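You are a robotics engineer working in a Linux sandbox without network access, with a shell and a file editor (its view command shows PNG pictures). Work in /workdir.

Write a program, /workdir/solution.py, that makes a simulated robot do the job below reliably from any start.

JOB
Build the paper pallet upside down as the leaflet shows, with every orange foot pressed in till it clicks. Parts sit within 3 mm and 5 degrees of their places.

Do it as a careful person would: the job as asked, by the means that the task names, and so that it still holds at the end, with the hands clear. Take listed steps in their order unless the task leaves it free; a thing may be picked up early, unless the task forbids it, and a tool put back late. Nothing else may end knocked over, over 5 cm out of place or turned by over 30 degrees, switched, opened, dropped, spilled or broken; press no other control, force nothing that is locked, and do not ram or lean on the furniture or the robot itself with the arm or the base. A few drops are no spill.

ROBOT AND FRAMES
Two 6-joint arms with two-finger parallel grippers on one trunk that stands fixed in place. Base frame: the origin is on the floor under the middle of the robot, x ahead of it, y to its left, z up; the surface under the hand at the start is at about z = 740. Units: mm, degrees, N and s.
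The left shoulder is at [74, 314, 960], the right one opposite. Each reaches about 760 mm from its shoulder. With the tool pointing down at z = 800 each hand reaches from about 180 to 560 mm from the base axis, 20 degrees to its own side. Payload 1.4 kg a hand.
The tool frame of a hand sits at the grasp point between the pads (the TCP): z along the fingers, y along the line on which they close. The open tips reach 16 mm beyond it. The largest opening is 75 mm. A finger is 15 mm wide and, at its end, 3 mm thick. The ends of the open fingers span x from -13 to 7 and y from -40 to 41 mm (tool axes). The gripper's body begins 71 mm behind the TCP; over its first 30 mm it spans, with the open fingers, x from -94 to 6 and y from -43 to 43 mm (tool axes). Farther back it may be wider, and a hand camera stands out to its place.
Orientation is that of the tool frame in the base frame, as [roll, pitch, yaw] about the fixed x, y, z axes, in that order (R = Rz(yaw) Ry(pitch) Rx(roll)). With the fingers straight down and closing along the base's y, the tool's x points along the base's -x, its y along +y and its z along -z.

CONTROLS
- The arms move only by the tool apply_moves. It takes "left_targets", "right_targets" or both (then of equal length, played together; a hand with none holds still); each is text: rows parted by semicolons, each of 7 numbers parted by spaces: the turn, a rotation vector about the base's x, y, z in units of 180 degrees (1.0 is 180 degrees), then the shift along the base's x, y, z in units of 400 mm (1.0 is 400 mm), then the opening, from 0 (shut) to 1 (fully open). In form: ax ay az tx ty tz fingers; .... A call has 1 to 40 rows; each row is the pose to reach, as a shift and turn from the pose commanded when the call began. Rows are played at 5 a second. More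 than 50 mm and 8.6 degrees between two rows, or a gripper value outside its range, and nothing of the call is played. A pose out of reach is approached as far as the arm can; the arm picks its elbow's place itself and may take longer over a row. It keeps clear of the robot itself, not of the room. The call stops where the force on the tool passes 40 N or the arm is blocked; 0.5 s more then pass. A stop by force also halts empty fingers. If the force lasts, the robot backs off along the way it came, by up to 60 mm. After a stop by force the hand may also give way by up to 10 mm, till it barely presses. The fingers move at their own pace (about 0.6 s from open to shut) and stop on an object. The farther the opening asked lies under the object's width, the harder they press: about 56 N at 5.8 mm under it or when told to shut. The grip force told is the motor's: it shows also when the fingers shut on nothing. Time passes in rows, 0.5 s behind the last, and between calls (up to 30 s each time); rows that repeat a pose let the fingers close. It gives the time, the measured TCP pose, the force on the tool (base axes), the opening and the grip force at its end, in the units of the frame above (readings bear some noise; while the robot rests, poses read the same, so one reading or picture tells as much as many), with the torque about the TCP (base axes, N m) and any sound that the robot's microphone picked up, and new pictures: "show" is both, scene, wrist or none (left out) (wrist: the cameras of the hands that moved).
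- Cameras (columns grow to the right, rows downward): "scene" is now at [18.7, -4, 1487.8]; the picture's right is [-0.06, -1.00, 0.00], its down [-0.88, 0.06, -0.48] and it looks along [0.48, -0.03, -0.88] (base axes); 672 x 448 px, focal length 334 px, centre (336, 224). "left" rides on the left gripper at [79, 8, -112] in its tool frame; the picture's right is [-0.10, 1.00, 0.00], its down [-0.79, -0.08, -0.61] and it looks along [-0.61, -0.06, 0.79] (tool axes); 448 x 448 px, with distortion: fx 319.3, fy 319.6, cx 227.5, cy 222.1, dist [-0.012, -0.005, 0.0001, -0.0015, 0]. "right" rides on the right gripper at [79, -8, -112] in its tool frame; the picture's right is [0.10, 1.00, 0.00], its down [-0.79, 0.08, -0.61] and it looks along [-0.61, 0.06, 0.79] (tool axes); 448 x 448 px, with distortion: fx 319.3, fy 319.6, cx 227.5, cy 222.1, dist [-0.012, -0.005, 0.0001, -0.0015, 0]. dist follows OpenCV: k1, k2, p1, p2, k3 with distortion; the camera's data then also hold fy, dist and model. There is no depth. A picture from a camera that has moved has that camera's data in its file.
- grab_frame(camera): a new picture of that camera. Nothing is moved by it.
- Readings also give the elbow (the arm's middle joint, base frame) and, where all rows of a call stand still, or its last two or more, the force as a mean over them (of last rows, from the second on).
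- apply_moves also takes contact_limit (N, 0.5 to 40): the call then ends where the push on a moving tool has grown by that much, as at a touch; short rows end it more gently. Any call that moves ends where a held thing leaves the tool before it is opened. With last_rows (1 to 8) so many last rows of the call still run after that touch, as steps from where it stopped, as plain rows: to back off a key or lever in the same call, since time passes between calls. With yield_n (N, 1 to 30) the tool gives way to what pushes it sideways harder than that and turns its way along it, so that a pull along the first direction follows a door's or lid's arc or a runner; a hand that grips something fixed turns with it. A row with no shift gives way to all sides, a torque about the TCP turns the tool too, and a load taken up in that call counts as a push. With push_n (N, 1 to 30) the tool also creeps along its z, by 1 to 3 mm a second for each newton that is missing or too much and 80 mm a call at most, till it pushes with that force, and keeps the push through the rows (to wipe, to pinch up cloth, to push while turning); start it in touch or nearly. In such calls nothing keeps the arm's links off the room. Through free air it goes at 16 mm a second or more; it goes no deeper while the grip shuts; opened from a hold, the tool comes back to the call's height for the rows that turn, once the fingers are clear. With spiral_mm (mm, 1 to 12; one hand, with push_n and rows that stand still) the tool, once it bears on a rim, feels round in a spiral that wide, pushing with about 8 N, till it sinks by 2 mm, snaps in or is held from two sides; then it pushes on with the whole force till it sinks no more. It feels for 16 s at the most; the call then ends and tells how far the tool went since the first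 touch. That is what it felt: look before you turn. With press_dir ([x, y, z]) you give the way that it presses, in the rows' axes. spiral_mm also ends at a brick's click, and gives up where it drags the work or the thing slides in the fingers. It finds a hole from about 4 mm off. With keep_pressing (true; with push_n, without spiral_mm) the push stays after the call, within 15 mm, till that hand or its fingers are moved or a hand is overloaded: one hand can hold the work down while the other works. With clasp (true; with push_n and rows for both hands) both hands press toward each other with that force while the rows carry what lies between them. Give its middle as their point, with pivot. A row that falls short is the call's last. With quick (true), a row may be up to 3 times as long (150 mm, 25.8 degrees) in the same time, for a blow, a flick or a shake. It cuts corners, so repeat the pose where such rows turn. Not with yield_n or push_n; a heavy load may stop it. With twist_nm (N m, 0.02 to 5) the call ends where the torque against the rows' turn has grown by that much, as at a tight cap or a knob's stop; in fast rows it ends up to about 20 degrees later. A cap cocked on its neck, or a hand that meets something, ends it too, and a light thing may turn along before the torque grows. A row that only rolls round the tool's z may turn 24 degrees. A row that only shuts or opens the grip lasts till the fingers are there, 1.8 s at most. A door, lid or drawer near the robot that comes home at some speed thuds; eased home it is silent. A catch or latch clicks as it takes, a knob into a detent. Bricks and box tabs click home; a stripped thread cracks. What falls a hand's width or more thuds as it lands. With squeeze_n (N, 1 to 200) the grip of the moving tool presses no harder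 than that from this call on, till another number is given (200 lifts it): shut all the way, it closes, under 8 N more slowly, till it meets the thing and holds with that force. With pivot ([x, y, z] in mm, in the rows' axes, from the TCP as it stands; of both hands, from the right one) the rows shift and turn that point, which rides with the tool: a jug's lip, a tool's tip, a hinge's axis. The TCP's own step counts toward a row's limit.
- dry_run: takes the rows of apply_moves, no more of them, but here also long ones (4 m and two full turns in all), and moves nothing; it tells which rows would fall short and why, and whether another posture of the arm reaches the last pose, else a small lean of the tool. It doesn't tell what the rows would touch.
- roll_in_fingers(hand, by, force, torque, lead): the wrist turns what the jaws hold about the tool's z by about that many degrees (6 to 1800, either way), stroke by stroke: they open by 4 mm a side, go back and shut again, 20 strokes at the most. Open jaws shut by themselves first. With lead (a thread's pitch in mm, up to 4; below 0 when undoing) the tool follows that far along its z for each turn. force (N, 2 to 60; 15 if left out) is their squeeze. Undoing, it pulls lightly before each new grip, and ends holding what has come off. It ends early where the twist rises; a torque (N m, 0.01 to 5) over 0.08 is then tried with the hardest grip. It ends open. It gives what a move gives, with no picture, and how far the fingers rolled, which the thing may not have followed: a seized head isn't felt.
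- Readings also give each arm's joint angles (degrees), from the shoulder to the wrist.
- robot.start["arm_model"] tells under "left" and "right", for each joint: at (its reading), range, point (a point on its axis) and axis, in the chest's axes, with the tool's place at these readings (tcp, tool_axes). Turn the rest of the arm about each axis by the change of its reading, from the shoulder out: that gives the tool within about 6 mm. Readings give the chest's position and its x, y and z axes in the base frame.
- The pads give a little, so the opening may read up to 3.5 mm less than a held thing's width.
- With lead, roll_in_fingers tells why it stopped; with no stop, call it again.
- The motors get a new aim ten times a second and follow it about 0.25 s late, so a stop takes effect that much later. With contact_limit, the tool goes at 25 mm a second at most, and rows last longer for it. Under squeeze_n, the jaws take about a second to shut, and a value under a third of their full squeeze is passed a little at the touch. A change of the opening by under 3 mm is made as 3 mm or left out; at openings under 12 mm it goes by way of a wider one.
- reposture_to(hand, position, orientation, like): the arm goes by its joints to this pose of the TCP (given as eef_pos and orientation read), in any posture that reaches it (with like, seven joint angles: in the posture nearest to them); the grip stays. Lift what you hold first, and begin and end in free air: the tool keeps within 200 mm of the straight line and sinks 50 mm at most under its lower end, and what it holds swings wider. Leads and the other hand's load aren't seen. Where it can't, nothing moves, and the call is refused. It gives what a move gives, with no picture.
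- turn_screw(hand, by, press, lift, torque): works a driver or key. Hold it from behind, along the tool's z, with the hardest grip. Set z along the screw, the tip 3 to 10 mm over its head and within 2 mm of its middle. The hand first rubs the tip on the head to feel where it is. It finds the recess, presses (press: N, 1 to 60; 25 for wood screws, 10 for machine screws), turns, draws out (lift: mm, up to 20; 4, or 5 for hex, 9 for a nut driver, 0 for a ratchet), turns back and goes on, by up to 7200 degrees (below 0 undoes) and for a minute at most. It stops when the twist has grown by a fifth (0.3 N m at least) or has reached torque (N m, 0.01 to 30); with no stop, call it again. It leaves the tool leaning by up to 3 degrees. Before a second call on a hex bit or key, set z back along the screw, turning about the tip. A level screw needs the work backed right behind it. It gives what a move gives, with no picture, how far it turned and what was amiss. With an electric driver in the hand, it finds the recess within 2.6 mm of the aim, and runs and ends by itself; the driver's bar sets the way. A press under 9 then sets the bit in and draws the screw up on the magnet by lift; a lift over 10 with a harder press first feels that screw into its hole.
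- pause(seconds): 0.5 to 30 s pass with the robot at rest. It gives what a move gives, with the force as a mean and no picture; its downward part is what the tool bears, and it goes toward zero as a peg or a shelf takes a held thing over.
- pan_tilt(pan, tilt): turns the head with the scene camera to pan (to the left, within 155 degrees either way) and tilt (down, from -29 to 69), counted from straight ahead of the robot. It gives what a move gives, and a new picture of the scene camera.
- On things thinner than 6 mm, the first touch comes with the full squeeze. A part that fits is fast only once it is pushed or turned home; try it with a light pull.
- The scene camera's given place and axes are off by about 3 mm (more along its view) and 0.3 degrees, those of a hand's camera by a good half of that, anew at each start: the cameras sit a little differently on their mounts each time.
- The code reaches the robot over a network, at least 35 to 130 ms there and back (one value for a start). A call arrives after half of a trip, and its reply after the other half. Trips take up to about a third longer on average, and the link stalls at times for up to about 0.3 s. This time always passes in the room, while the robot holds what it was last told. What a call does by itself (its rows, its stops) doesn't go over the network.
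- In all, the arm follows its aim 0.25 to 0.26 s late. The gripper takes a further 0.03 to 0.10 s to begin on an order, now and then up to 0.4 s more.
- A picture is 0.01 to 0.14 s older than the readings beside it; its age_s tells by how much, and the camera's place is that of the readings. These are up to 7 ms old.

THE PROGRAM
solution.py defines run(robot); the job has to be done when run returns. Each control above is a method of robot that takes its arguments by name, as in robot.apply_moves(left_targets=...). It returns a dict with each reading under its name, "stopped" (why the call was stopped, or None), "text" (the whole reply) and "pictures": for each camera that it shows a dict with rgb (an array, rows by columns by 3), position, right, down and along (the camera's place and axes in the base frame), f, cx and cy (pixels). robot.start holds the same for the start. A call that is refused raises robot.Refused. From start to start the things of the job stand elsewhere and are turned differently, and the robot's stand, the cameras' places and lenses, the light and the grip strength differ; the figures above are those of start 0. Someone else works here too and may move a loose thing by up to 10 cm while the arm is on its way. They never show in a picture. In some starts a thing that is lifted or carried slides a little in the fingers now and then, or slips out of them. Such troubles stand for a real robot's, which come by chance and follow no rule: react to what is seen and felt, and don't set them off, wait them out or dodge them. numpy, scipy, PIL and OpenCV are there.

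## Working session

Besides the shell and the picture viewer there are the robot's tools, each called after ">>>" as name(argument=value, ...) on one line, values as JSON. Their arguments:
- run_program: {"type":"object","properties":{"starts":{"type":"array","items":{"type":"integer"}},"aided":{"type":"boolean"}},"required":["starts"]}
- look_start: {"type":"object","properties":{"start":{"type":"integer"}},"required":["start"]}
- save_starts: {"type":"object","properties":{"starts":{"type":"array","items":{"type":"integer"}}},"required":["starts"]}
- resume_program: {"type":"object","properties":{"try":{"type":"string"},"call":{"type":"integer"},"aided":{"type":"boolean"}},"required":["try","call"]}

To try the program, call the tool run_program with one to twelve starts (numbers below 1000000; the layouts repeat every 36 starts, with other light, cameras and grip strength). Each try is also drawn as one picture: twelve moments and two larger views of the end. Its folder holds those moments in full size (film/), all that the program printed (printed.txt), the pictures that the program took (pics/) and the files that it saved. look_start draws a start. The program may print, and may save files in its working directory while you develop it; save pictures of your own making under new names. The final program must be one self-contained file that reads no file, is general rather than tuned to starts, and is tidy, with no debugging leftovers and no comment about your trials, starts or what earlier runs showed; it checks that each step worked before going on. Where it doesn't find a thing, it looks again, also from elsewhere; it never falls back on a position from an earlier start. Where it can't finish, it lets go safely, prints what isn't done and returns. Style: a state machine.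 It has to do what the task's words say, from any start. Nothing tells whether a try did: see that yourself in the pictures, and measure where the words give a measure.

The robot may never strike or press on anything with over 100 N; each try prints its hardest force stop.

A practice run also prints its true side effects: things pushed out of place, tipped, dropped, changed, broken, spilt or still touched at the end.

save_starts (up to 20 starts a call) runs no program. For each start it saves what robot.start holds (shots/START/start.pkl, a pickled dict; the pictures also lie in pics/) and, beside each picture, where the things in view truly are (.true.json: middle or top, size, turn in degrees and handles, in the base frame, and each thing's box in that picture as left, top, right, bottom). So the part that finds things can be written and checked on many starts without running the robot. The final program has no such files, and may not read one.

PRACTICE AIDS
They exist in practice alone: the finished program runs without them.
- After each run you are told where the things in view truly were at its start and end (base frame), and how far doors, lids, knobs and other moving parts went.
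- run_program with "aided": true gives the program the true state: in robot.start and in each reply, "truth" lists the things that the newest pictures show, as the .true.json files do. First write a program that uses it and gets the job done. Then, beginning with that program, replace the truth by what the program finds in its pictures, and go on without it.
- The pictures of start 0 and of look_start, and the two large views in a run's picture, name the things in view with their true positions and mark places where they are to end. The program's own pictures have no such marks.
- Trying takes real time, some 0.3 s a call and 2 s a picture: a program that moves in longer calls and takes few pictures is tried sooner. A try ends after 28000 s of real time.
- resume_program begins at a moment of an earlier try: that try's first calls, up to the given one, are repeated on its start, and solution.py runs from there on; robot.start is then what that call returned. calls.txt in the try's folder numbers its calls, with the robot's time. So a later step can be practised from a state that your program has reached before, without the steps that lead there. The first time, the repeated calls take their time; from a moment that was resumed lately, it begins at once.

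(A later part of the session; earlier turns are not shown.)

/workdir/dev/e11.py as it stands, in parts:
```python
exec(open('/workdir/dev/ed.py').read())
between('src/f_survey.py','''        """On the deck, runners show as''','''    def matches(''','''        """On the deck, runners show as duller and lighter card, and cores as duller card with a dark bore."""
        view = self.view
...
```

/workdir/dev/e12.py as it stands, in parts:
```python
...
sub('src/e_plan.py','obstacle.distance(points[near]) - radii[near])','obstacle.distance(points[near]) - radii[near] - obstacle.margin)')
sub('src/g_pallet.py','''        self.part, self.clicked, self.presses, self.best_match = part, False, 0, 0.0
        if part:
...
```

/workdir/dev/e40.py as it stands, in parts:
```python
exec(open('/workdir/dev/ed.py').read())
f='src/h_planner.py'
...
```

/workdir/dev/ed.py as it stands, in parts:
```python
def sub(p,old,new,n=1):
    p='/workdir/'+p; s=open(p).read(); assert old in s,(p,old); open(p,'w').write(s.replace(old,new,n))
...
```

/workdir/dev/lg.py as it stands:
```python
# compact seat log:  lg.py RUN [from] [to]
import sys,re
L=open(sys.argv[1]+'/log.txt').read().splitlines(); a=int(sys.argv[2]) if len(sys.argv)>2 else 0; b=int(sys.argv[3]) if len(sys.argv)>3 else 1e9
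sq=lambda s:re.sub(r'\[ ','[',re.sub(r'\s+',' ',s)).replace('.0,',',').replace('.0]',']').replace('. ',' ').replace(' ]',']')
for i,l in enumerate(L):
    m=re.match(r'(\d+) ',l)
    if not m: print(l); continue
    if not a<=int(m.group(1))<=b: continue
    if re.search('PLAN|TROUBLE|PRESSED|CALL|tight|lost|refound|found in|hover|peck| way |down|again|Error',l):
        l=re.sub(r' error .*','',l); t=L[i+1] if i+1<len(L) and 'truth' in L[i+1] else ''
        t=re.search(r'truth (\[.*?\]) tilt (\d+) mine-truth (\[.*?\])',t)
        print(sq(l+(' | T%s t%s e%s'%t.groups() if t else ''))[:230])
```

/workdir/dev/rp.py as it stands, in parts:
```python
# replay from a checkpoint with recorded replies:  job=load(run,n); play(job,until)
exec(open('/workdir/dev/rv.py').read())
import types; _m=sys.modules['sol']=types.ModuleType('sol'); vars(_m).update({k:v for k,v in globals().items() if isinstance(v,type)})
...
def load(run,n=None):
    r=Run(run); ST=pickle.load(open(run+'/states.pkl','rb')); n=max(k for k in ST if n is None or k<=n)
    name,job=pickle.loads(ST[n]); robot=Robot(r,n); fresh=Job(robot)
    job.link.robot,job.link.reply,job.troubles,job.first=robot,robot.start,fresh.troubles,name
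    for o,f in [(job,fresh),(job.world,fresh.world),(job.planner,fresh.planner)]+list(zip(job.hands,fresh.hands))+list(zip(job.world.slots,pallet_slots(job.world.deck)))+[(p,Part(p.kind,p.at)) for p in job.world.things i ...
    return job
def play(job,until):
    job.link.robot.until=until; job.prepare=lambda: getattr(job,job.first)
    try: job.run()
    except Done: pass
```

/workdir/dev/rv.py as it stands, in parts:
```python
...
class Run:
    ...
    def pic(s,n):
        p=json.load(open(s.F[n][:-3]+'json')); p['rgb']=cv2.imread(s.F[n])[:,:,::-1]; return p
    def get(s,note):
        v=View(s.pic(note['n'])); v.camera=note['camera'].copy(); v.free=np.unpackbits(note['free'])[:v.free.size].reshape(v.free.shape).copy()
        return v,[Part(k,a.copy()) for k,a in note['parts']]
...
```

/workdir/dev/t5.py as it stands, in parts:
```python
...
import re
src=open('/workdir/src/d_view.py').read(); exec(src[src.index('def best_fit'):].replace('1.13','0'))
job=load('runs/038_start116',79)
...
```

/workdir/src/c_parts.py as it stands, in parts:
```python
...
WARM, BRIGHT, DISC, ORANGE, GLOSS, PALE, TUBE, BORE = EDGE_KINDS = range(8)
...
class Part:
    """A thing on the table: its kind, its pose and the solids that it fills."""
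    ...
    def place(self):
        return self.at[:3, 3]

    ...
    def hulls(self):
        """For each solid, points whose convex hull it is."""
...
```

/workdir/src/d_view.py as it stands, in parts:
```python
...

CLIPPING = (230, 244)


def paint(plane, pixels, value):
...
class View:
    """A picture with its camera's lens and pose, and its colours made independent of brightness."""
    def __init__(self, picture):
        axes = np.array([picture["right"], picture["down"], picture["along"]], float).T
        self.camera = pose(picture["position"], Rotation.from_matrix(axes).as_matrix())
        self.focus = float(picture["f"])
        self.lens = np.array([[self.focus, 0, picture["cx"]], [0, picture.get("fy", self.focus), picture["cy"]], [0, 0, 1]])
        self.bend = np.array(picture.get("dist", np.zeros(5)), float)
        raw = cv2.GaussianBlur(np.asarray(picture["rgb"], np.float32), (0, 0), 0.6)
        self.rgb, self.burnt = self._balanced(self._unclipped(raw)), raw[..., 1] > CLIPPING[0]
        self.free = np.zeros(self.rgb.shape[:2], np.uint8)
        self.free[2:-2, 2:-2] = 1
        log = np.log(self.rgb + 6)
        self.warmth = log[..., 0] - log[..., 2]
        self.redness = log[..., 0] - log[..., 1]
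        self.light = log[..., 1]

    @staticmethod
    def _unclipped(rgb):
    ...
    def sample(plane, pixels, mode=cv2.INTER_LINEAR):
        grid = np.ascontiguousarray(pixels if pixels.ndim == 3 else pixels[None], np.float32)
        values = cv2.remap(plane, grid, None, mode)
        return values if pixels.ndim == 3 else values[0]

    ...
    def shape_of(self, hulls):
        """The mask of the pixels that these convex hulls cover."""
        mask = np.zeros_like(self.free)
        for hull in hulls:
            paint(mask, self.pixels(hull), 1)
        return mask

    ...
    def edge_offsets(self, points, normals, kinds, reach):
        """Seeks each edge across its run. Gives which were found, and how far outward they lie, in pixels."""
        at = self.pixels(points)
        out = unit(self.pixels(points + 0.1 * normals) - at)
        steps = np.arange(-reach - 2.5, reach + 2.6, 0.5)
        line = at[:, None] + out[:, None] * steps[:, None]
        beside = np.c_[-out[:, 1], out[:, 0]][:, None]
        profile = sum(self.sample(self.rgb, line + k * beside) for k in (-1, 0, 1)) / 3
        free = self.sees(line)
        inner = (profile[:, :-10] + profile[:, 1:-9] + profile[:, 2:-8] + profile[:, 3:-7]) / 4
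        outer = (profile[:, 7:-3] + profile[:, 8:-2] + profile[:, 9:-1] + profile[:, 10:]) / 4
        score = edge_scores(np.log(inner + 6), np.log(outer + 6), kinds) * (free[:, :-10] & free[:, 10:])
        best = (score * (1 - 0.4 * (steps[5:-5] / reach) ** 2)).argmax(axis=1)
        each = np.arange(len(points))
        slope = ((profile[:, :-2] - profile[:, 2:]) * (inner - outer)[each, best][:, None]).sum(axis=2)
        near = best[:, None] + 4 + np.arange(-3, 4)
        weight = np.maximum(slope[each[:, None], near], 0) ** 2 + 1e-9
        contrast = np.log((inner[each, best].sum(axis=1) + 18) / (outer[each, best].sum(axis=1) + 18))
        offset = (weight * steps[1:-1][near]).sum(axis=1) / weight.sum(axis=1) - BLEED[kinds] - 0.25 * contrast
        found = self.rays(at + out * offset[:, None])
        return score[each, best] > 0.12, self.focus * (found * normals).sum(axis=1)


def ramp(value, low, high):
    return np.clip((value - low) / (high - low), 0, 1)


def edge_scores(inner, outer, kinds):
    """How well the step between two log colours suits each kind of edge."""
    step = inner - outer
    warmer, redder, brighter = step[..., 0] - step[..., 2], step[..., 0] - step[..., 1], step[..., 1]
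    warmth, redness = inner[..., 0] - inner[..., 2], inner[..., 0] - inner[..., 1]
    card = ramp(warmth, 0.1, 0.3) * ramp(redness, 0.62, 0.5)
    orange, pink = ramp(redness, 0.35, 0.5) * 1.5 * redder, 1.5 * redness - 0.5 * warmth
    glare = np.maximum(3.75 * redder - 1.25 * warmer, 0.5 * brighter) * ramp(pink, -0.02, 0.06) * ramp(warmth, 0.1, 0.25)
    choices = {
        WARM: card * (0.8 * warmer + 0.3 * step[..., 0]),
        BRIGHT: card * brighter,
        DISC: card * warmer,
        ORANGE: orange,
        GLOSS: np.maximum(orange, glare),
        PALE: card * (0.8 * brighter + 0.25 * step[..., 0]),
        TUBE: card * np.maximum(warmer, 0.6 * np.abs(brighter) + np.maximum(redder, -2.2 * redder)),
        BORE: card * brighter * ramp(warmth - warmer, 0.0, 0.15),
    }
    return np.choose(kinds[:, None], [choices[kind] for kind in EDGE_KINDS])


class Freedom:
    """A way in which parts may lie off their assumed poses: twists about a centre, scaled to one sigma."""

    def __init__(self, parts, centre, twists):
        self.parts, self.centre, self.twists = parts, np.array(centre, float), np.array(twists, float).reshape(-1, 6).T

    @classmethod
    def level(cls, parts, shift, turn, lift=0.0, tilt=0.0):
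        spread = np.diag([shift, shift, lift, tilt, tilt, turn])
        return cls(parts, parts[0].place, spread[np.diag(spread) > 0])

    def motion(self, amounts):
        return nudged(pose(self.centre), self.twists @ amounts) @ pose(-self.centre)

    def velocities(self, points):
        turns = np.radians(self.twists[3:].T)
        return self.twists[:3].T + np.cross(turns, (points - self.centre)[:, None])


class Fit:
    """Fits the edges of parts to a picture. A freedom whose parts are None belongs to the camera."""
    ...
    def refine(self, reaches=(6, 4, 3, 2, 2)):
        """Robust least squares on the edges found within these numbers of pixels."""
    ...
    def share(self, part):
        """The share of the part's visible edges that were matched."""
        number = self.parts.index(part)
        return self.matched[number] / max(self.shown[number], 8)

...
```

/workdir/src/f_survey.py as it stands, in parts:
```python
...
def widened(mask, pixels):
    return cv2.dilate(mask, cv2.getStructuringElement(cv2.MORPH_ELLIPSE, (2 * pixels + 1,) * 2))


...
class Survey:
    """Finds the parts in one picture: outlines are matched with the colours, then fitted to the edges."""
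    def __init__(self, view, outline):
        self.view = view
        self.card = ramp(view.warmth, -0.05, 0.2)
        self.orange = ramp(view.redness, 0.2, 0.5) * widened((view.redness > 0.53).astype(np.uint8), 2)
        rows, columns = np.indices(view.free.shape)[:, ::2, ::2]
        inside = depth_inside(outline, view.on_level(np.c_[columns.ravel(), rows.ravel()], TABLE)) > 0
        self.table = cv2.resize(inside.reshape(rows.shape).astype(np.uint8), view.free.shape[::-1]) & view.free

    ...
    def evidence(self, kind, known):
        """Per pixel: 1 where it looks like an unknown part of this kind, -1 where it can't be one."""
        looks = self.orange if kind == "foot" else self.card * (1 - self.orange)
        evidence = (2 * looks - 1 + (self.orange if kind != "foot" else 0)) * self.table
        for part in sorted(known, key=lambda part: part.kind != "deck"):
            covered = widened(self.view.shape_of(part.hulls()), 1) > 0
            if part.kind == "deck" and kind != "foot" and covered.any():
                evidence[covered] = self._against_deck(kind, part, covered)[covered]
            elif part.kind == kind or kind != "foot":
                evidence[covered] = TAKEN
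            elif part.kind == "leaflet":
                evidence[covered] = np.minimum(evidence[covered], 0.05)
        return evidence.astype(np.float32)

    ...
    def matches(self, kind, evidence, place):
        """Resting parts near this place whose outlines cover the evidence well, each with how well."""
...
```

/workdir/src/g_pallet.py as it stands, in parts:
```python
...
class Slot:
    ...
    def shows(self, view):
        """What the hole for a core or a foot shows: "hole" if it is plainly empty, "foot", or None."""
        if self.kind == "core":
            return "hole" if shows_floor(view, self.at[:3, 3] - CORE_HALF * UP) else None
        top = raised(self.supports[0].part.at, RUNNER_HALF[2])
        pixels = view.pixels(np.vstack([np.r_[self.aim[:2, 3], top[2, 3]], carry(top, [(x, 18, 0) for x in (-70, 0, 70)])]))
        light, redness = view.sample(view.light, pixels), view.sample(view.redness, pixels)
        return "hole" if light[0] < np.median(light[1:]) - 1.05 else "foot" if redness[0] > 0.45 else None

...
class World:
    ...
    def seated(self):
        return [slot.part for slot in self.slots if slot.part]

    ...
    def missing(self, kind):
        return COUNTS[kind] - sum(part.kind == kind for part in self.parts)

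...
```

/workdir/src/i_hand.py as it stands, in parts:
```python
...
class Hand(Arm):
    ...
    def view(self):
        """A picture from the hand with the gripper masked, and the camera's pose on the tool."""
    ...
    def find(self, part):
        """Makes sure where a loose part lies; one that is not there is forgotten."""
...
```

View /workdir/dev/a.png

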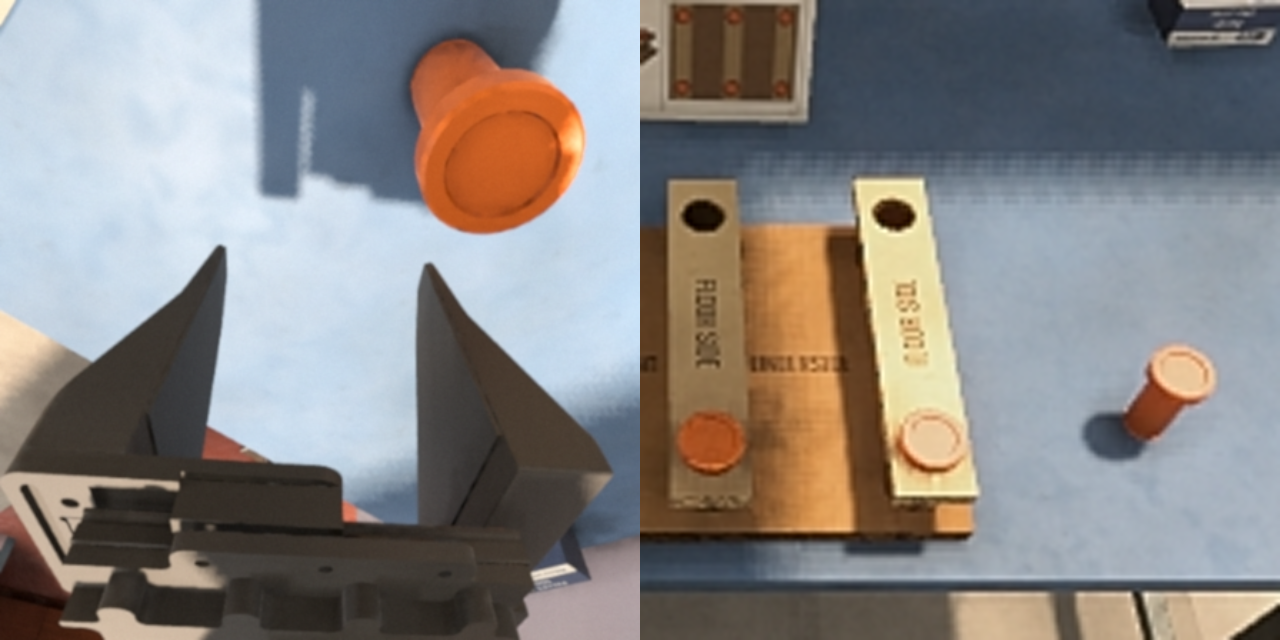

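```bash
cd /workdir && cat dev/lib.py dev/ed.py; cat > dev/e1.py <<'EOF'
exec(open('/workdir/dev/ed.py').read())
sub('src/d_view.py','''    choices = {
        WARM:''','''    sunlit = (np.abs(brighter) + redder) * ramp(inner[..., 0], 5.35, 5.45) * ramp(inner[..., 1], 5.7, 5.58) * card
    choices = {
        WARM:''')
sub('src/d_view.py','GLOSS: np.maximum(orange, glare),','GLOSS: np.max([orange, glare, sunlit], axis=0),')
EOF
cp -r src /tmp/src_old; python dev/e1.py; ls runs | tail -40 | tr '\n' ' '; sed -n 1,60p dev/harness.py 2>/dev/null | head -90
```

```text
import glob,pickle,sys,json
for f in sorted(glob.glob('/workdir/src/*.py')): exec(compile(open(f).read(),f,'exec'))
np.set_printoptions(precision=2,suppress=True,linewidth=160)
VERB=False
def say(*a):
    if VERB: print(*a)
def note(*a): pass
def sub(p,old,new,n=1):
    p='/workdir/'+p; s=open(p).read(); assert old in s,(p,old); open(p,'w').write(s.replace(old,new,n))
def between(p,a,b,new):
    p='/workdir/'+p; s=open(p).read(); i=s.index(a); j=s.index(b,i) if b else len(s); open(p,'w').write(s[:i]+new+s[j:])
030_start90 030_start95 030_start96 030_start99 031_start80 032_start90 033_start108 033_start109 033_start110 033_start111 033_start112 033_start113 033_start114 033_start115 033_start116 033_start117 033_start118 033_start119 038_start108 038_start116 038_start135 038_start141 038_start152 038_start168 038_start175 038_start179 039_start152 040_start152 041_start116 041_start121 041_start122 041_start124 041_start128 041_start129 041_start148 041_start150 041_start152 041_start173 041_start178 041_start188 

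import pickle as _pickle, time as _time, traceback as _tb
np.set_printoptions(precision=1, suppress=True, linewidth=200)
_LOG = open('log.txt', 'w'); _N = [0]; _NOTES = []; _TRUTH = [None]; _T0 = _time.time(); _CALLS = []; _CAM = [None]
def say(*a): print(_N[0], *a, file=_LOG, flush=True)
def logcall(name, arguments, reply):
    _N[0] += 1
    if name == 'grab_frame': _TRUTH[0] = reply.get('truth'); _CAM[0] = arguments['camera']
    extra = {k: v for k, v in reply.items() if not k.startswith(('left_', 'right_', 'chest', 'head ')) and 'allow' not in k and 'mean force' not in k
             and k not in ('text', 'time', 'pictures', 'truth', 'taken', 'stops so far') and not k.startswith('stopped in') and v}
    if extra: say('   CALL', name, {k: v for k, v in arguments.items() if 'targets' not in k}, extra)
    _CALLS.append((name, arguments, {k: v for k, v in reply.items() if k not in ('pictures', 'text')}))
def note(tag, view, fit):
    d = getattr(fit, 'debug', None)
    _NOTES.append(dict(n=_N[0], cam=_CAM[0], tag=tag, camera=view.camera.copy(), parts=[(p.kind, p.at.copy()) for p in fit.parts], free=np.packbits(view.free),
                       px=None if d is None else view.pixels(d[0]).astype(np.float32), found=None if d is None else d[4], off=None if d is None else d[5].astype(np.float32)))
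_TDECK = [None]
def _to_mine(world):
    for t in _TRUTH[0] or []:
        if t['name'] == 'pallet deck': _TDECK[0] = t
    t = _TDECK[0]
    return np.zeros(3) if t is None else np.r_[world.deck.place[:2] - t['centre'][:2], 0]
def _near(part, shift):
    ts = [t for t in _TRUTH[0] or [] if t['name'] == 'pallet ' + part.kind]
    return min(ts, key=lambda t: np.linalg.norm(part.place - shift - t['centre'])) if ts else None
def compare(hand, part):
    shift = _to_mine(hand.world); t = _near(part, shift)
    if t: say('      truth', t['centre'], 'tilt', t['tilt'], 'mine-truth', part.place - shift - t['centre'], 'my tilt %.1f' % angle_between(part.axis, UP), 'deck', _TDECK[0]['centre'][:2], _TDECK[0]['yaw'])
def compare_world(world):
    if not _TRUTH[0]: return
    shift = _to_mine(world); bad = []
    for p in world.parts:
        t = _near(p, shift)
        if t is None or np.linalg.norm(p.place - shift - t['centre']) > 6: bad.append((p.kind, p.place.round().tolist(), t and (t['centre'], t['tilt'])))
    say('   world', _TDECK[0]['centre'], _TDECK[0]['yaw'], shift[:2], 'missing', [world.missing(k) for k in STEPS], 'bad', bad)
import sys as _sys, types as _types, os as _os
_mod = _sys.modules['sol'] = _types.ModuleType('sol'); _STATES = {}; _own = Part.__module__
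for _k, _v in list(globals().items()):
    if isinstance(_v, type) and _v.__module__ == _own: _v.__module__ = 'sol'; setattr(_mod, _k, _v)
RESUME = None
def checkpoint(job, state):
    if state.__name__ not in ('plan', 'press'): return
    keep = job.link.robot, job.link.reply, job.troubles, [h.sight for h in job.hands]
    job.link.robot = job.link.reply = job.troubles = job.failed = None
    for h in job.hands: h.sight = None
    _STATES[_N[0]] = _pickle.dumps((state.__name__, job))
    job.link.robot, job.link.reply, job.troubles = keep[:3]
    for h, s in zip(job.hands, keep[3]): h.sight = s
def _patch(old, new):
    for k, v in vars(new).items(): vars(old).setdefault(k, v)
def resumed(robot):
    name, job = _pickle.loads(_pickle.load(open('/workdir/runs/%s/states.pkl' % RESUME[0], 'rb'))[RESUME[1]])
    fresh = Job(robot); job.link.robot, job.link.reply, job.troubles = robot, robot.start, fresh.troubles
    for o, n in [(job, fresh), (job.world, fresh.world), (job.planner, fresh.planner)] + list(zip(job.hands, fresh.hands)) + list(zip(job.world.slots, pallet_slots(job.world.deck))) + [(p, Part(p.kind, p.at)) for p in job.world.things if p.kind in SOLIDS]: _patch(o, n)
    job.mishaps = 0; _TDECK[0] = dict(centre=job.world.deck.place.round().tolist(), yaw=0)
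    def prepare():
        del job.prepare
        for hand in job.hands: hand.refresh(); hand.follow([hand.q], rest=1)
        return getattr(job, RESUME[2] if len(RESUME) > 2 else name)
```

```bash
cd /workdir && cat > dev/q3.py <<'EOF'
# old vs new edge scores on feet in hand pictures
exec(open('/workdir/dev/rv.py').read())
new=edge_scores
s=open('/tmp/src_old/d_view.py').read(); g=dict(globals()); exec(s[s.index('def edge_scores'):s.index('class Freedom')],g); old=g['edge_scores']
for run in sys.argv[1:]:
    r=Run(run); out=[]
    for nt in r.N:
        if nt['tag']!='look' or not any(k=='foot' for k,_ in nt['parts']): continue
        v,parts=r.get(nt)
        if not (v.rgb[...,0]>225).mean()>0.01: continue
        for p in parts:
            if p.kind!='foot': continue
            res=[]
            for f in (old,new):
                edge_scores=f; q=Part('foot',p.at)
                fit=Fit(v,[q],[Freedom.level([q],2,1,2)],[o for o in parts if o is not p]).refine((5,4,3,2,2)); res.append((fit.share(q),q.place,fit.shown[0]))
            d=np.linalg.norm(res[0][1]-res[1][1])
            if res[0][2]>10 and (abs(res[0][0]-res[1][0])>0.06 or d>0.6): out.append('%d: %.2f>%.2f d%.1f'%(nt['n'],res[0][0],res[1][0],d))
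    print(run,len(out),out[:30])
EOF
python dev/q3.py runs/041_start116 runs/038_start108 runs/038_start135 runs/038_start168 runs/038_start175 runs/038_start179 runs/041_start152
cat > dev/q4.py <<'EOF'
exec(open('/workdir/dev/rp.py').read())
VERB=True
job=load('runs/041_start116',365); play(job,388)
EOF
python dev/q4.py | tail -22 | cut -c1-170
```

```text
runs/041_start116 2 ['789: 0.82>0.92 d0.3', '812: 0.84>0.94 d0.2']
runs/038_start108 0 []
runs/038_start135 2 ['471: 0.92>0.92 d0.6', '500: 1.00>0.93 d0.3']
runs/038_start168 0 []
runs/038_start175 4 ['341: 0.58>0.71 d1.6', '439: 0.92>0.83 d0.1', '455: 0.63>0.83 d0.8', '540: 0.56>0.75 d1.2']
runs/038_start179 0 []
runs/041_start152 0 []
      fit 0.61 [41.] [ 2.89  1.2  -2.    1.79 -2.07  0.06]
   look d51/54 r46/57 c1/2 r59/60 [ 0.08  0.14  0.12  0.03 -0.02 -0.02]
   hover 1 miss [-0.28 -0.49 -0.48 -0.18 -0.4  -0.  ] error [ 0.02 -0.98  0.1  -0.18 -0.37 -0.32] [ 0.8 -0.9  2.7]
      fit 0.84 [32.] [ 0.17  0.53 -0.25  0.24 -0.03  0.01]
   look d49/52 r38/46 c1/2 r50/51 [-0.13  0.34  0.25 -0.06  0.01  0.05]
   peck 1 [ 0.08  1.13 20.94  0.3  -0.61  0.  ] [20.94] [-0.8 -0.2  1.6]
== check
   look d50/50 f26/36 r94/108 c1/1 r90/92 [-0.21 -0.43  0.34 -0.08  0.05 -0.04]
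      fit 0.72 [36.] [-0.02 -0.01  0.03  0.    0.   -0.  ]
      fit 0.75 [36.] [ 0.35 -0.32  0.47 -0.23 -1.21 -0.  ]
      fit 0.45 [31.] [-7.08  0.98 -2.11  3.31  5.44  0.02]
      fit 0.72 [36.] [ 0.58 -0.21  0.06  0.    0.    0.  ]
      fit 0.75 [36.] [ 0.71 -0.49  0.62 -0.14 -0.83 -0.  ]
      fit 0.49 [41.] [-12.17  -5.02   3.02  -6.22  18.61   0.07]
      fit 0.22 [36.] [-0.28 -2.87 -0.11  0.    0.    0.  ]
      fit 0.19 [37.] [-0.56 -1.61 -0.66  2.37 -4.63  0.  ]
      fit 0.91 [43.] [ 10.81   6.   -22.21  12.43 -23.79  -0.03]
== survey
deck 1.555089985738391 1.0
== plan
PLAN foot left [572.62 239.68 761.  ] -> [440. 286. 761.]  a35 l84 s6 k0 1.0
== sight
```

```bash
cd /workdir && cat > dev/e1.py <<'EOF'
exec(open('/workdir/dev/ed.py').read())
sub('src/d_view.py','''        self.light = log[..., 1]
''','''        self.light = log[..., 1]
        self.sunlit = ramp(log[..., 0], *SUNLIT) * ramp(self.warmth, 0.1, 0.25)
''')
sub('src/d_view.py','ramp(inner[..., 0], 5.35, 5.45)','ramp(inner[..., 0], *SUNLIT)')
sub('src/d_view.py','CLIPPING = (230, 244)\n','CLIPPING = (230, 244)\nSUNLIT = np.log([210, 232])  # From this red on, the top of a foot may be bleached by glare.\n')
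sub('src/g_pallet.py','''        light, redness = view.sample(view.light, pixels), view.sample(view.redness, pixels)
        return "hole" if light[0] < np.median(light[1:]) - 1.05 else "foot" if redness[0] > 0.45 else None''',
'''        light, redness, sunlit = (view.sample(plane, pixels) for plane in (view.light, view.redness, view.sunlit))
        return "hole" if light[0] < np.median(light[1:]) - 1.05 else "foot" if redness[0] > 0.45 or sunlit[0] > 0.5 else None''')
sub('src/f_survey.py','''        self.orange = ramp(view.redness, 0.2, 0.5) * widened((view.redness > 0.53).astype(np.uint8), 2)
''','''        orange = (view.redness > 0.53).astype(np.uint8)
        self.orange = ramp(view.redness, 0.2, 0.5) * widened(orange, 2)
        self.bleached = view.sunlit * widened(orange, 12)
''')
sub('src/f_survey.py','''looks = self.orange if kind == "foot" else''','''looks = np.maximum(self.orange, 0.6 * self.bleached) if kind == "foot" else''')
EOF
python dev/e1.py; cat > dev/q4.py <<'EOF'
exec(open('/workdir/dev/rp.py').read())
VERB=True
job=load('runs/041_start116',int(sys.argv[1])); play(job,int(sys.argv[2]))
EOF
python dev/q4.py 812 820 | tail -12 | cut -c1-170; cat dev/s5.py
```

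```text
   found [ 0.05 -0.88  0.    0.    0.   -0.  ] gap 8.4
   look IMPLAUSIBLE  [ 0.  0.  0.  0. -0. -0.]
   look IMPLAUSIBLE  [ 0.  0. -0.  0.  0. -0.]
Trouble: a foot is gone from before the fingers
TROUBLE a foot is gone from before the fingers
== recover
== survey
deck 0.2176780178041895 1.0
lost foot [ 439.18 -453.33  781.  ] [70.] [0.]
found in slot foot [ 382.78 -190.1   791.  ] [57.86  5.41]
== plan
== search
# first surveys of all stored pictures against the truth
exec(open('/workdir/dev/rv.py').read())
D=pickle.load(open('data/scenes.pkl','rb')); pics=[(str(s),D[s]['pic'],D[s]['truth']) for s in sorted(D)]
for run in sorted(glob.glob('runs/0[2-9]*_*')):
    r=Run(run)
    if len(r.C)>3 and r.C[2][0]=='pan_tilt' and r.C[3][2].get('truth'): pics.append((run[5:],r.pic(4),r.C[3][2]['truth']))
for name,p,truth in pics[int(sys.argv[1])::2]:
    w=World(); w.update(View(p),[]); note=[]
    for t in truth:
        c=[q for q in w.things if q.kind==t['name'][7:]]; d=min([np.linalg.norm(q.place-t['centre']) for q in c] or [999])
        if d>11: note.append('%s %s off %.0f'%(t['name'][7:],t['centre'],d))
    if note or any(map(w.missing,STEPS)): print(name,[w.missing(k) for k in STEPS],note)Traceback (most recent call last):
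  File "/workdir/dev/q4.py", line 3, in <module>
    job=load('runs/041_start116',int(sys.argv[1])); play(job,int(sys.argv[2]))
                                                    ~~~~^^^^^^^^^^^^^^^^^^^^^^
  File "<string>", line 33, in play
  File "/workdir/src/j_job.py", line 27, in run
    state = state()
  File "/workdir/src/j_job.py", line 63, in search
    self.link.call("pan_tilt", **head)
    ~~~~~~~~~~~~~~^^^^^^^^^^^^^^^^^^^^
  File "/workdir/src/b_arm.py", line 103, in call
    reply = getattr(self.robot, name)(**arguments)
  File "<string>", line 18, in call
AssertionError: (820, 'apply_moves', 'pan_tilt')
```

```bash
cd /workdir && cat > dev/q5.py <<'EOF'
exec(open('/workdir/dev/rp.py').read())
job=load('runs/041_start116',812); play(job,819)
w=job.world; print([(p.place.round(),p in w.seated()) for p in w.parts if p.kind=='foot'], w.missing('foot'))
r=job.link.robot.r; print([t['centre'] for t in r.C[818][2]['truth'] if 'foot' in t['name']])
v=View(r.pic(819)); v.camera=v.camera@w.scene_error; s=Survey(v,w.outline)
ev=s.evidence('foot',w.things)
t=[t['centre'] for t in r.C[818][2]['truth'] if 'foot' in t['name'] and t['centre'][1]<-350][0]
for part,cover in s.matches('foot',ev,np.r_[t[:2],740.]):
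    fit=Fit(v,[part],[Freedom.level([part],4,5)],w.things).refine((4,3,2)); print(part.place,part.axis,round(cover,2),fit.share(part))
print(s.find('foot',w.things),s.last)
cv2.imwrite('dev/a.png',cv2.resize(np.clip(127+127*ev[130:290,330:490],0,255).astype(np.uint8),(480,480),interpolation=cv2.INTER_NEAREST))
EOF
python dev/q5.py
```

```text
Trouble: a foot is gone from before the fingers
[(array([382., 130., 791.]), True), (array([382., -27., 791.]), True)] 4
[[382.0, -32.0, 793.0], [383.0, -192.0, 793.0], [381.0, 128.0, 791.0], [515.0, 511.0, 760.0], [637.0, 309.0, 760.0], [446.0, -392.0, 781.0]]
[ 448.04 -391.43  781.  ] [0. 0. 1.] 0.21 0.7910447761194029
[ 464.85 -407.78  761.  ] [ 0.7 -0.7  0.1] 0.18 0.44594594594594594
[ 466.11 -406.79  761.  ] [ 0.76 -0.64  0.1 ] 0.18 0.44594594594594594
[ 468.82 -408.59  761.  ] [-0.87  0.49  0.1 ] 0.19 0.352112676056338
[ 467.39 -410.21  761.  ] [-0.57  0.81  0.1 ] 0.19 0.36619718309859156
[ 456.58 -395.69  781.  ] [ 0.  0. -1.] 0.15 0.2318840579710145
<__main__.Part object at 0x7f0ea39cef50> 0.909343671798706
```

View /workdir/dev/a.png

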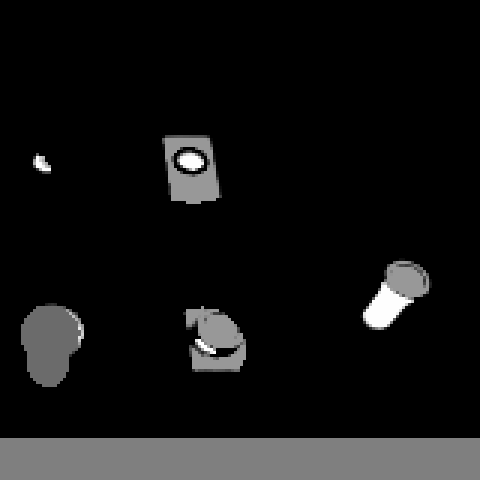

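```bash
cd /workdir && cat > dev/e1.py <<'EOF'
exec(open('/workdir/dev/ed.py').read())
sub('src/f_survey.py','''        self.bleached = view.sunlit * widened(orange, 12)
''','''        self.bleached = view.sunlit * widened(orange & (view.rgb[..., 0] > 130), 12)
''')
sub('src/f_survey.py','''        looks = np.maximum(self.orange, 0.6 * self.bleached) if kind == "foot" else self.card * (1 - self.orange)
        evidence = (2 * looks - 1 + (self.orange if kind != "foot" else 0)) * self.table
''','''        if kind == "foot":
            bare = self.view.shape_of(hull for part in known for hull in part.hulls()) == 0
            evidence = (2 * np.maximum(self.orange, 0.9 * self.bleached * bare) - 1) * self.table
        else:
            evidence = (2 * self.card * (1 - self.orange) - 1 + self.orange) * self.table
''')
EOF
python dev/e1.py; python dev/q5.py | tail -8; (python dev/s5.py 0 > /tmp/s0.txt & python dev/s5.py 1 > /tmp/s1.txt; wait); cat /tmp/s0.txt /tmp/s1.txt
```

```text
[[382.0, -32.0, 793.0], [383.0, -192.0, 793.0], [381.0, 128.0, 791.0], [515.0, 511.0, 760.0], [637.0, 309.0, 760.0], [446.0, -392.0, 781.0]]
[ 463.65 -407.72  761.  ] [ 0.68 -0.72  0.1 ] -0.38 0.5483870967741935
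[ 447.15 -391.47  781.  ] [0. 0. 1.] -0.38 0.0
[ 467.09 -404.39  761.  ] [ 0.78 -0.62  0.1 ] -0.39 0.6818181818181818
[ 460.23 -397.87  781.  ] [ 0.  0. -1.] -0.48 0.23529411764705882
[ 469.44 -410.46  761.  ] [-0.85  0.52  0.1 ] -0.44 0.13636363636363635
[ 465.54 -415.87  761.  ] [-0.75  0.65  0.1 ] -0.44 0.3448275862068966
None 0.52
033_start118 [0, 0, 0] ['foot [438.0, 489.0, 761.0] off 11', 'foot [723.0, 503.0, 761.0] off 11', 'foot [465.0, 325.0, 761.0] off 11']
041_start128 [0, 0, 0] ['foot [666.0, 378.0, 761.0] off 12']
3 [0, 0, 0] ['foot [536.0, 468.0, 781.0] off 35']
13 [0, 0, 0] ['foot [499.0, 225.0, 761.0] off 25']
024_start3 [0, 0, 0] ['foot [536.0, 468.0, 781.0] off 34']
025_start39 [0, 0, 0] ['foot [536.0, 468.0, 781.0] off 36', 'foot [608.0, 474.0, 781.0] off 38']
033_start111 [0, 0, 0] ['foot [536.0, 468.0, 781.0] off 34', 'foot [608.0, 474.0, 781.0] off 36']
038_start141 [0, 0, 0] ['runner [492.0, -490.0, 748.0] off 11']
```

```bash
cd /workdir && python dev/q5.py | head -2 | cut -c1-400; sed -i "s#glob.glob('/workdir/src/\*.py')#glob.glob(__import__('os').environ.get('SRC','/workdir/src')+'/*.py')#" dev/lib.py; (SRC=/tmp/src_old python dev/s5.py 0 > /tmp/s0o.txt & SRC=/tmp/src_old python dev/s5.py 1 > /tmp/s1o.txt; wait); diff <(cat /tmp/s0.txt /tmp/s1.txt) <(cat /tmp/s0o.txt /tmp/s1o.txt) && echo same
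```

```text
Trouble: a foot is gone from before the fingers
[(array([382., 130., 791.]), True), (array([382., -27., 791.]), True), (array([518., 514., 761.]), False), (array([640., 311., 761.]), False), (array([ 383., -190.,  791.]), False), (array([ 448., -391.,  781.]), False)] 0
same
```

```bash
cd /workdir && for r in 121 124 128 122; do echo $r; grep -n "TROUBLE" runs/041_start$r/log.txt | cut -c1-140; done
```

```text
121
37:28 TROUBLE the fingers missed a foot
513:254 TROUBLE a runner does not go in
572:284 TROUBLE a runner does not sit in its place
124
71:43 TROUBLE a core is gone from before the fingers
539:274 TROUBLE a runner does not go in
128
59:36 TROUBLE the deck is not where it was
122
702:410 TROUBLE a foot does not sit in its place
```

```bash
cd /workdir && python dev/lg.py runs/041_start121 215 290 | cut -c1-190; echo; python dev/lg.py runs/041_start124 236 280 | cut -c1-190; echo; sed -n 50,64p runs/041_start128/log.txt | cut -c1-170; echo;  python dev/lg.py runs/041_start122 395 425 | cut -c1-190
```

```text
216 hover 0 miss [4.1 -7.4 2 -0.6 -0.4 -1.1] | T[479, -39, 828] t8 e[-1.4 0.3 -1]
218 hover 1 miss [0.2 1.5 -0.7 -0.2 -0.3 -0] | T[474, -30, 826] t8 e[-0.2 0.1 -1.7]
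220 hover 2 miss [-0.3 0.3 -0.6 -0.1 -0.1 0.1] | T[473, -31, 826] t9 e[0.4 -0.1 -1.6]
222 peck 2 [2.8 -0.3 2.2 0.5 -0.8 -0.4] [0.7 3.7] [-4.5 -3.9 -0.5] | T[476, -29, 816] t1 e[0.5 -0.4 -1.8]
224 hover 3 miss [0.8 0.8 -0.2 -0.3 -0.1 0] | T[476, -31, 826] t9 e[0.2 0.4 -1.2]
226 peck 3 [4.2 -0.7 2.9 0.3 -0.6 -0.3] [1.7 4] [-4 -5 1.3] | T[478, -30, 816] t1 e[-0 0.3 -1.1]
228 hover 4 miss [1.5 -1.5 0.5 -0.5 -0.2 0.1] | T[473, -33, 827] t8 e[-0 0.2 -1.5]
230 hover 5 miss [-0.9 1.4 -0.1 0 -0.2 0] | T[471, -30, 826] t9 e[-0.3 -0 -1.1]
232 hover 6 miss [0 0.5 -0.1 -0.1 0.1 -0] | T[472, -31, 826] t9 e[-0.4 0.1 -1.1]
234 peck 6 [1.7 -1.1 1.7 0.5 -1.2 -0.7] [-0.5 3.9] [-4 -3.8 -0.2] | T[475, -30, 815] t2 e[0.5 -0.2 -1.3]
236 hover 7 miss [0.5 -1.5 -0.6 -0.4 -0.2 -0.1] | T[477, -33, 825] t9 e[0 0.2 -0.6]
238 hover 8 miss [-0.8 0.6 1.5 -0 -0 -0] | T[476, -30, 827] t9 e[-0.3 -0.8 -0.5]
240 peck 8 [4.5 -1.1 3.2 0.6 -0.6 -0.4] [2.1 4.3] [-4 -4.1 0.7] | T[478, -30, 817] t2 e[0.4 -0.1 -1.8]
242 hover 9 miss [0.6 0.1 -1.2 -0.4 -0.2 -0.1] | T[471, -31, 825] t9 e[0.1 -0.3 -1.2]
244 peck 9 [0.9 -0.9 2.3 0.9 -1.3 -0.9] [-0.3 4.8] [-2.9 -4.2 1] | T[474, -30, 816] t2 e[0.6 0 -1.7]
246 hover 10 miss [0.5 -0.7 1.1 -0.3 -0.2 0.1] | T[478, -32, 827] t9 e[-0.1 0 -0.9]
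248 peck 10 [5.3 -0.2 3.8 0.5 -0.6 -0.3] [2.7 4.9] [-5.5 -3.7 0.9] | T[479, -29, 817] t2 e[0.1 -0.2 -1.2]
250 hover 11 miss [0.4 1.4 -0.9 -0.3 -0.4 -0.1] | T[470, -30, 825] t9 e[-0.1 0 -1]
252 hover 12 miss [-0.6 -0.5 0.3 -0.1 -0.2 0.3] | T[469, -31, 826] t9 e[-0 -0.8 -0.7]
254 peck 12 [1.3 -0.7 1.8 0.6 -0.9 -0.7] [0 3.5] [-4.2 -4.1 -0.1] | T[475, -30, 815] t2 e[0 0.3 -1.2]
254 TROUBLE a runner does not go in
259 down [-1.7 -3.5 0.4 -0.7 -0 -0.3] -0.6
263 PLAN runner right [464.9 -399 748] -> [481 -25.9 812] slot a-60 l-9 s0 k0 2.6
273 way [-0 -1 -0.] [0 -1 -0.]
275 hover 0 miss [4.3 -4.7 -0.6 -0.1 0.3 -0.5] | T[478, -37, 829] t8 e[0.3 0.8 -4.6]
277 hover 1 miss [-1.6 0.8 -1.6 -0.1 1.3 0.8] | T[473, -33, 830] t8 e[-0.4 2.2 -6.6]
279 hover 2 miss [-0.8 -1.3 0.8 -0.1 0 0] | T[473, -35, 833] t8 e[0.2 2.1 -7.2]
281 peck 2 [0.2 -1.7 -2.7 0.6 0.3 -0.4] [-2.1 -3.3] [-4 -3.9 -0.1] | T[474, -33, 817] t2 e[0.2 2 -7.7]
284 TROUBLE a runner does not sit in its place
287 PLAN runner left [480.7 -28.3 813.6] -> [480.5 -25.8 812] slot a-45 l-18 s0 k0 2.2

236 peck 4 [0.7 -1.4 1.8 0.1 -0.8 -0.2] [0.3 3.2] [5 2.4 1.6] | T[508, -139, 813] t2 e[1.9 -1.1 0.8]
238 hover 5 miss [-1.5 -0.6 -0.5 -0 0 -0] | T[509, -137, 825] t6 e[1 0.3 -0.6]
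240 hover 6 miss [1.5 0.1 -0.6 0.2 0.1 0.2] | T[510, -137, 825] t6 e[3 0.9 -0.6]
242 hover 7 miss [-2.2 -0.3 0.3 0.2 -0.4 -0] | T[508, -137, 826] t6 e[1.3 0.5 -0.7]
244 hover 8 miss [-0.1 0.2 0.9 0.1 -0.1 -0.1] | T[510, -136, 826] t6 e[1.3 0 -0.1]
246 peck 8 [3.2 1.4 6.7 0.2 -0.4 -0.3] [5.9 7.5] [3.7 2.9 3.8] | T[511, -137, 818] t2 e[1.7 -0.3 0.7]
248 hover 9 miss [3 -0.7 -0.4 1 0.4 0.3] | T[506, -138, 825] t6 e[2.8 0.4 -0.4]
250 hover 10 miss [-1.2 1.8 -0.1 0.2 -0.1 -0.1] | T[502, -136, 826] t7 e[2.8 1 -1.1]
254 hover 11 miss [-2.4 0.4 -1 0.3 -0 0] | T[501, -136, 825] t7 e[2.6 -0.5 -1]
256 hover 12 miss [1.9 -0.5 0.4 0.2 -0.2 0] | T[505, -138, 826] t7 e[2.6 0.7 -0.6]
260 hover 13 miss [-0.6 -0.8 -0.9 0.4 -0.3 -0.1] | T[502, -139, 825] t7 e[3.1 1.3 -0.9]
262 peck 13 [-3.9 0.3 6.8 -0.2 -1.2 -0.3] [4.6 9] [4.3 1.7 3] | T[506, -138, 819] t1 e[0.1 -0.5 -0.2]
264 hover 14 miss [1.8 0 0.5 -0.1 0 0.3] | T[513, -137, 826] t7 e[1.5 1 -0.5]
266 hover 15 miss [-0.4 -0.6 0.6 -0.2 0 0.3] | T[511, -137, 826] t7 e[1.1 0.3 -0.4]
268 peck 15 [3.6 1.3 6.3 -0.3 -0.3 -0.1] [5.8 6.7] [1.4 0.9 2.9] | T[512, -137, 818] t1 e[1.2 -0.5 0.3]
270 hover 16 miss [0.4 -0.7 -0.6 -0.2 0.1 0.3] | T[504, -138, 824] t6 e[1.2 0.3 0.4]
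272 hover 17 miss [0.7 -0.3 -0.2 -0.2 -0.2 0] | T[504, -138, 825] t6 e[1.5 0.7 -0.2]
274 peck 17 [-0.4 -0.8 1.5 -0.5 -0.8 -0.2] [-0 2.9] [4.7 1 1.3] | T[507, -139, 813] t1 e[1.8 -0.7 0.5]
274 TROUBLE a runner does not go in
279 down [-0.1 -1.8 -0 -0.8 -0.1 -0.2] -0.5

32    look d26/27 f15/15 [ 0.5 -0.2  0.2 -0.  -0.1  0. ]
32    hover 1 miss [-1.9 -1.1  0.4 -0.1 -0.3  0. ] error [ 0.4  0.2 -0.5  0.1 -0.2 -0.1] [0.3 0.7 2.2]
32       truth [218.0, 69.0, 800.0] tilt 12 mine-truth [ 0.1  0.  -1.7] my tilt 11.8 deck [333.0, -87.0] -88.0
34       fit 0.58 [39.2] [ 0.3 -0.1  0.1  0.2 -0.  -0. ]
34       fit 0.53 [34.3] [ 3.6  2.   3.4  4.  -7.8  0.3]
34    look IMPLAUSIBLE d8/29 f20/21 [ 0.2  0.1 -0.5 -0.1  0.1  0.1]
36       fit 0.58 [39.5] [-0.2  0.   0.1  0.  -0.  -0. ]
36       fit 0.53 [36.9] [-1.8 -0.3  7.2  0.7 -3.5  0. ]
36    look IMPLAUSIBLE d9/26 f20/21 [-0.3  0.6 -1.  -0.1  0.2  0. ]
36 TROUBLE the deck is not where it was
36 == recover
37 == set_aside
39       fit 0.86 [53.1] [-0.9 -0.2  0.2 -0.1  0.   0. ]
39    look d35/38 f92/96 f14/18 f22/22 f25/25 c49/49 [ 0.5  0.7 -0.9  0.  -0.   0.1]
39    room 30.0 0.0

398 way [0 0 0.] [0 0 0.]
400 hover 0 miss [2.3 -0.4 -0.4 4.1 2.7 -0] | T[367, -238, 865] t1 e[2.9 -6 -0.6]
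402 hover 1 miss [2.1 1.6 -0.4 -0.1 0 0] | T[365, -233, 865] t5 e[2.7 -6.3 -0.4]
404 hover 2 miss [0.1 0.8 0.1 0.1 0.3 -0] | T[363, -234, 866] t5 e[2.8 -6.3 -0.9]
406 peck 2 [0.9 -1.5 21.2 0.5 0.4 0] [21.2] [0.3 0.1 2.2] | T[363, -235, 851] t5 e[2.5 -6.2 -0.8]
410 TROUBLE a foot does not sit in its place
412 PLAN foot right [363.4 -239.1 791.2] -> [440 -450 761.] a35 l-48 s6 k18 4.2
416 PLAN foot left [668 203.8 761] -> [440 300 761.] a-14 l-120 s6 k0 1.8
423 again [0.4 0.3 1.2]
```

```bash
cd /workdir && awk '$1>=396 && $1<=414' runs/041_start122/log.txt | grep -v "fit \|truth" | cut -c1-180; python dev/ov.py runs/041_start122 398,400,404,410 0.95; cp dev/a.png dev/b.png; python dev/ov.py runs/041_start128 30,32,34,36 0.95; python -c "
import cv2,numpy as np
a,b=cv2.imread('dev/b.png'),cv2.imread('dev/a.png'); cv2.imwrite('dev/a.png',np.vstack([a,b]))"
```

```text
396    look  [ 0.  0.  0.  0. -0. -0.]
396 == seat
398    look r33/34 [-0.   0.3 -1.   0.1  0.   0. ]
398    way [0. 0. 0.] [0. 0. 0.]
398    room 24.9 0.0
400    look r66/72 [ 0.9  0.5 -0.2  0.  -0.   0.1]
400    hover 0 miss [ 2.3 -0.4 -0.4  4.1  2.7 -0. ] error [0.9 0.5 0.2 0.1 0.3 0.4] [-0.5 -0.2  1.1]
400    room 22.2 0.0
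402    look r80/84 [ 0.2  0.1 -0.1 -0.  -0.   0. ]
402    hover 1 miss [ 2.1  1.6 -0.4 -0.1  0.   0. ] error [ 2.4  2.6 -0.4  0.2  0.3  0.4] [ 1.1 -0.6  1.2]
402    room 23.8 0.0
404    look r80/84 [ 0.2  0.1 -0.1 -0.   0.   0. ]
404    hover 2 miss [ 0.1  0.8  0.1  0.1  0.3 -0. ] error [2.3 2.8 0.1 0.  0.2 0.5] [1.3 0.6 1.5]
406    look r72/82 c0/0 [-0.4 -0.6  0.4  0.2  0.   0.1]
406    peck 2 [ 0.9 -1.5 21.2  0.5  0.4  0. ] [21.2] [0.3 0.1 2.2]
409 == check
410    look f23/24 r72/73 [ 0.5  0.8 -1.1  0.2 -0.1  0.1]
410 TROUBLE a foot does not sit in its place
410 == recover
410 == survey
412 deck 3.680767716078776 1.0
412    world [475.0, -80.0, 750.0] -90.0 [-2.2  3.8] missing [0, 0, 0] bad [('core', [363.0, 84.0, 780.0], ([586.0, 80.0, 780.0], 0)), ('core', [363.0, -76.0, 780.0], ([365.0, -239
412 == plan
412 PLAN foot right [ 363.4 -239.1  791.2] -> [ 440. -450.  761.]  a35 l-48 s6 k18 4.2
412 == sight
414    look d34/34 f20/24 f0/2 r89/110 r108/134 c0/0 [ 0.6 -0.3 -0.4  0.1  0.  -0.1]
414 == survey
```

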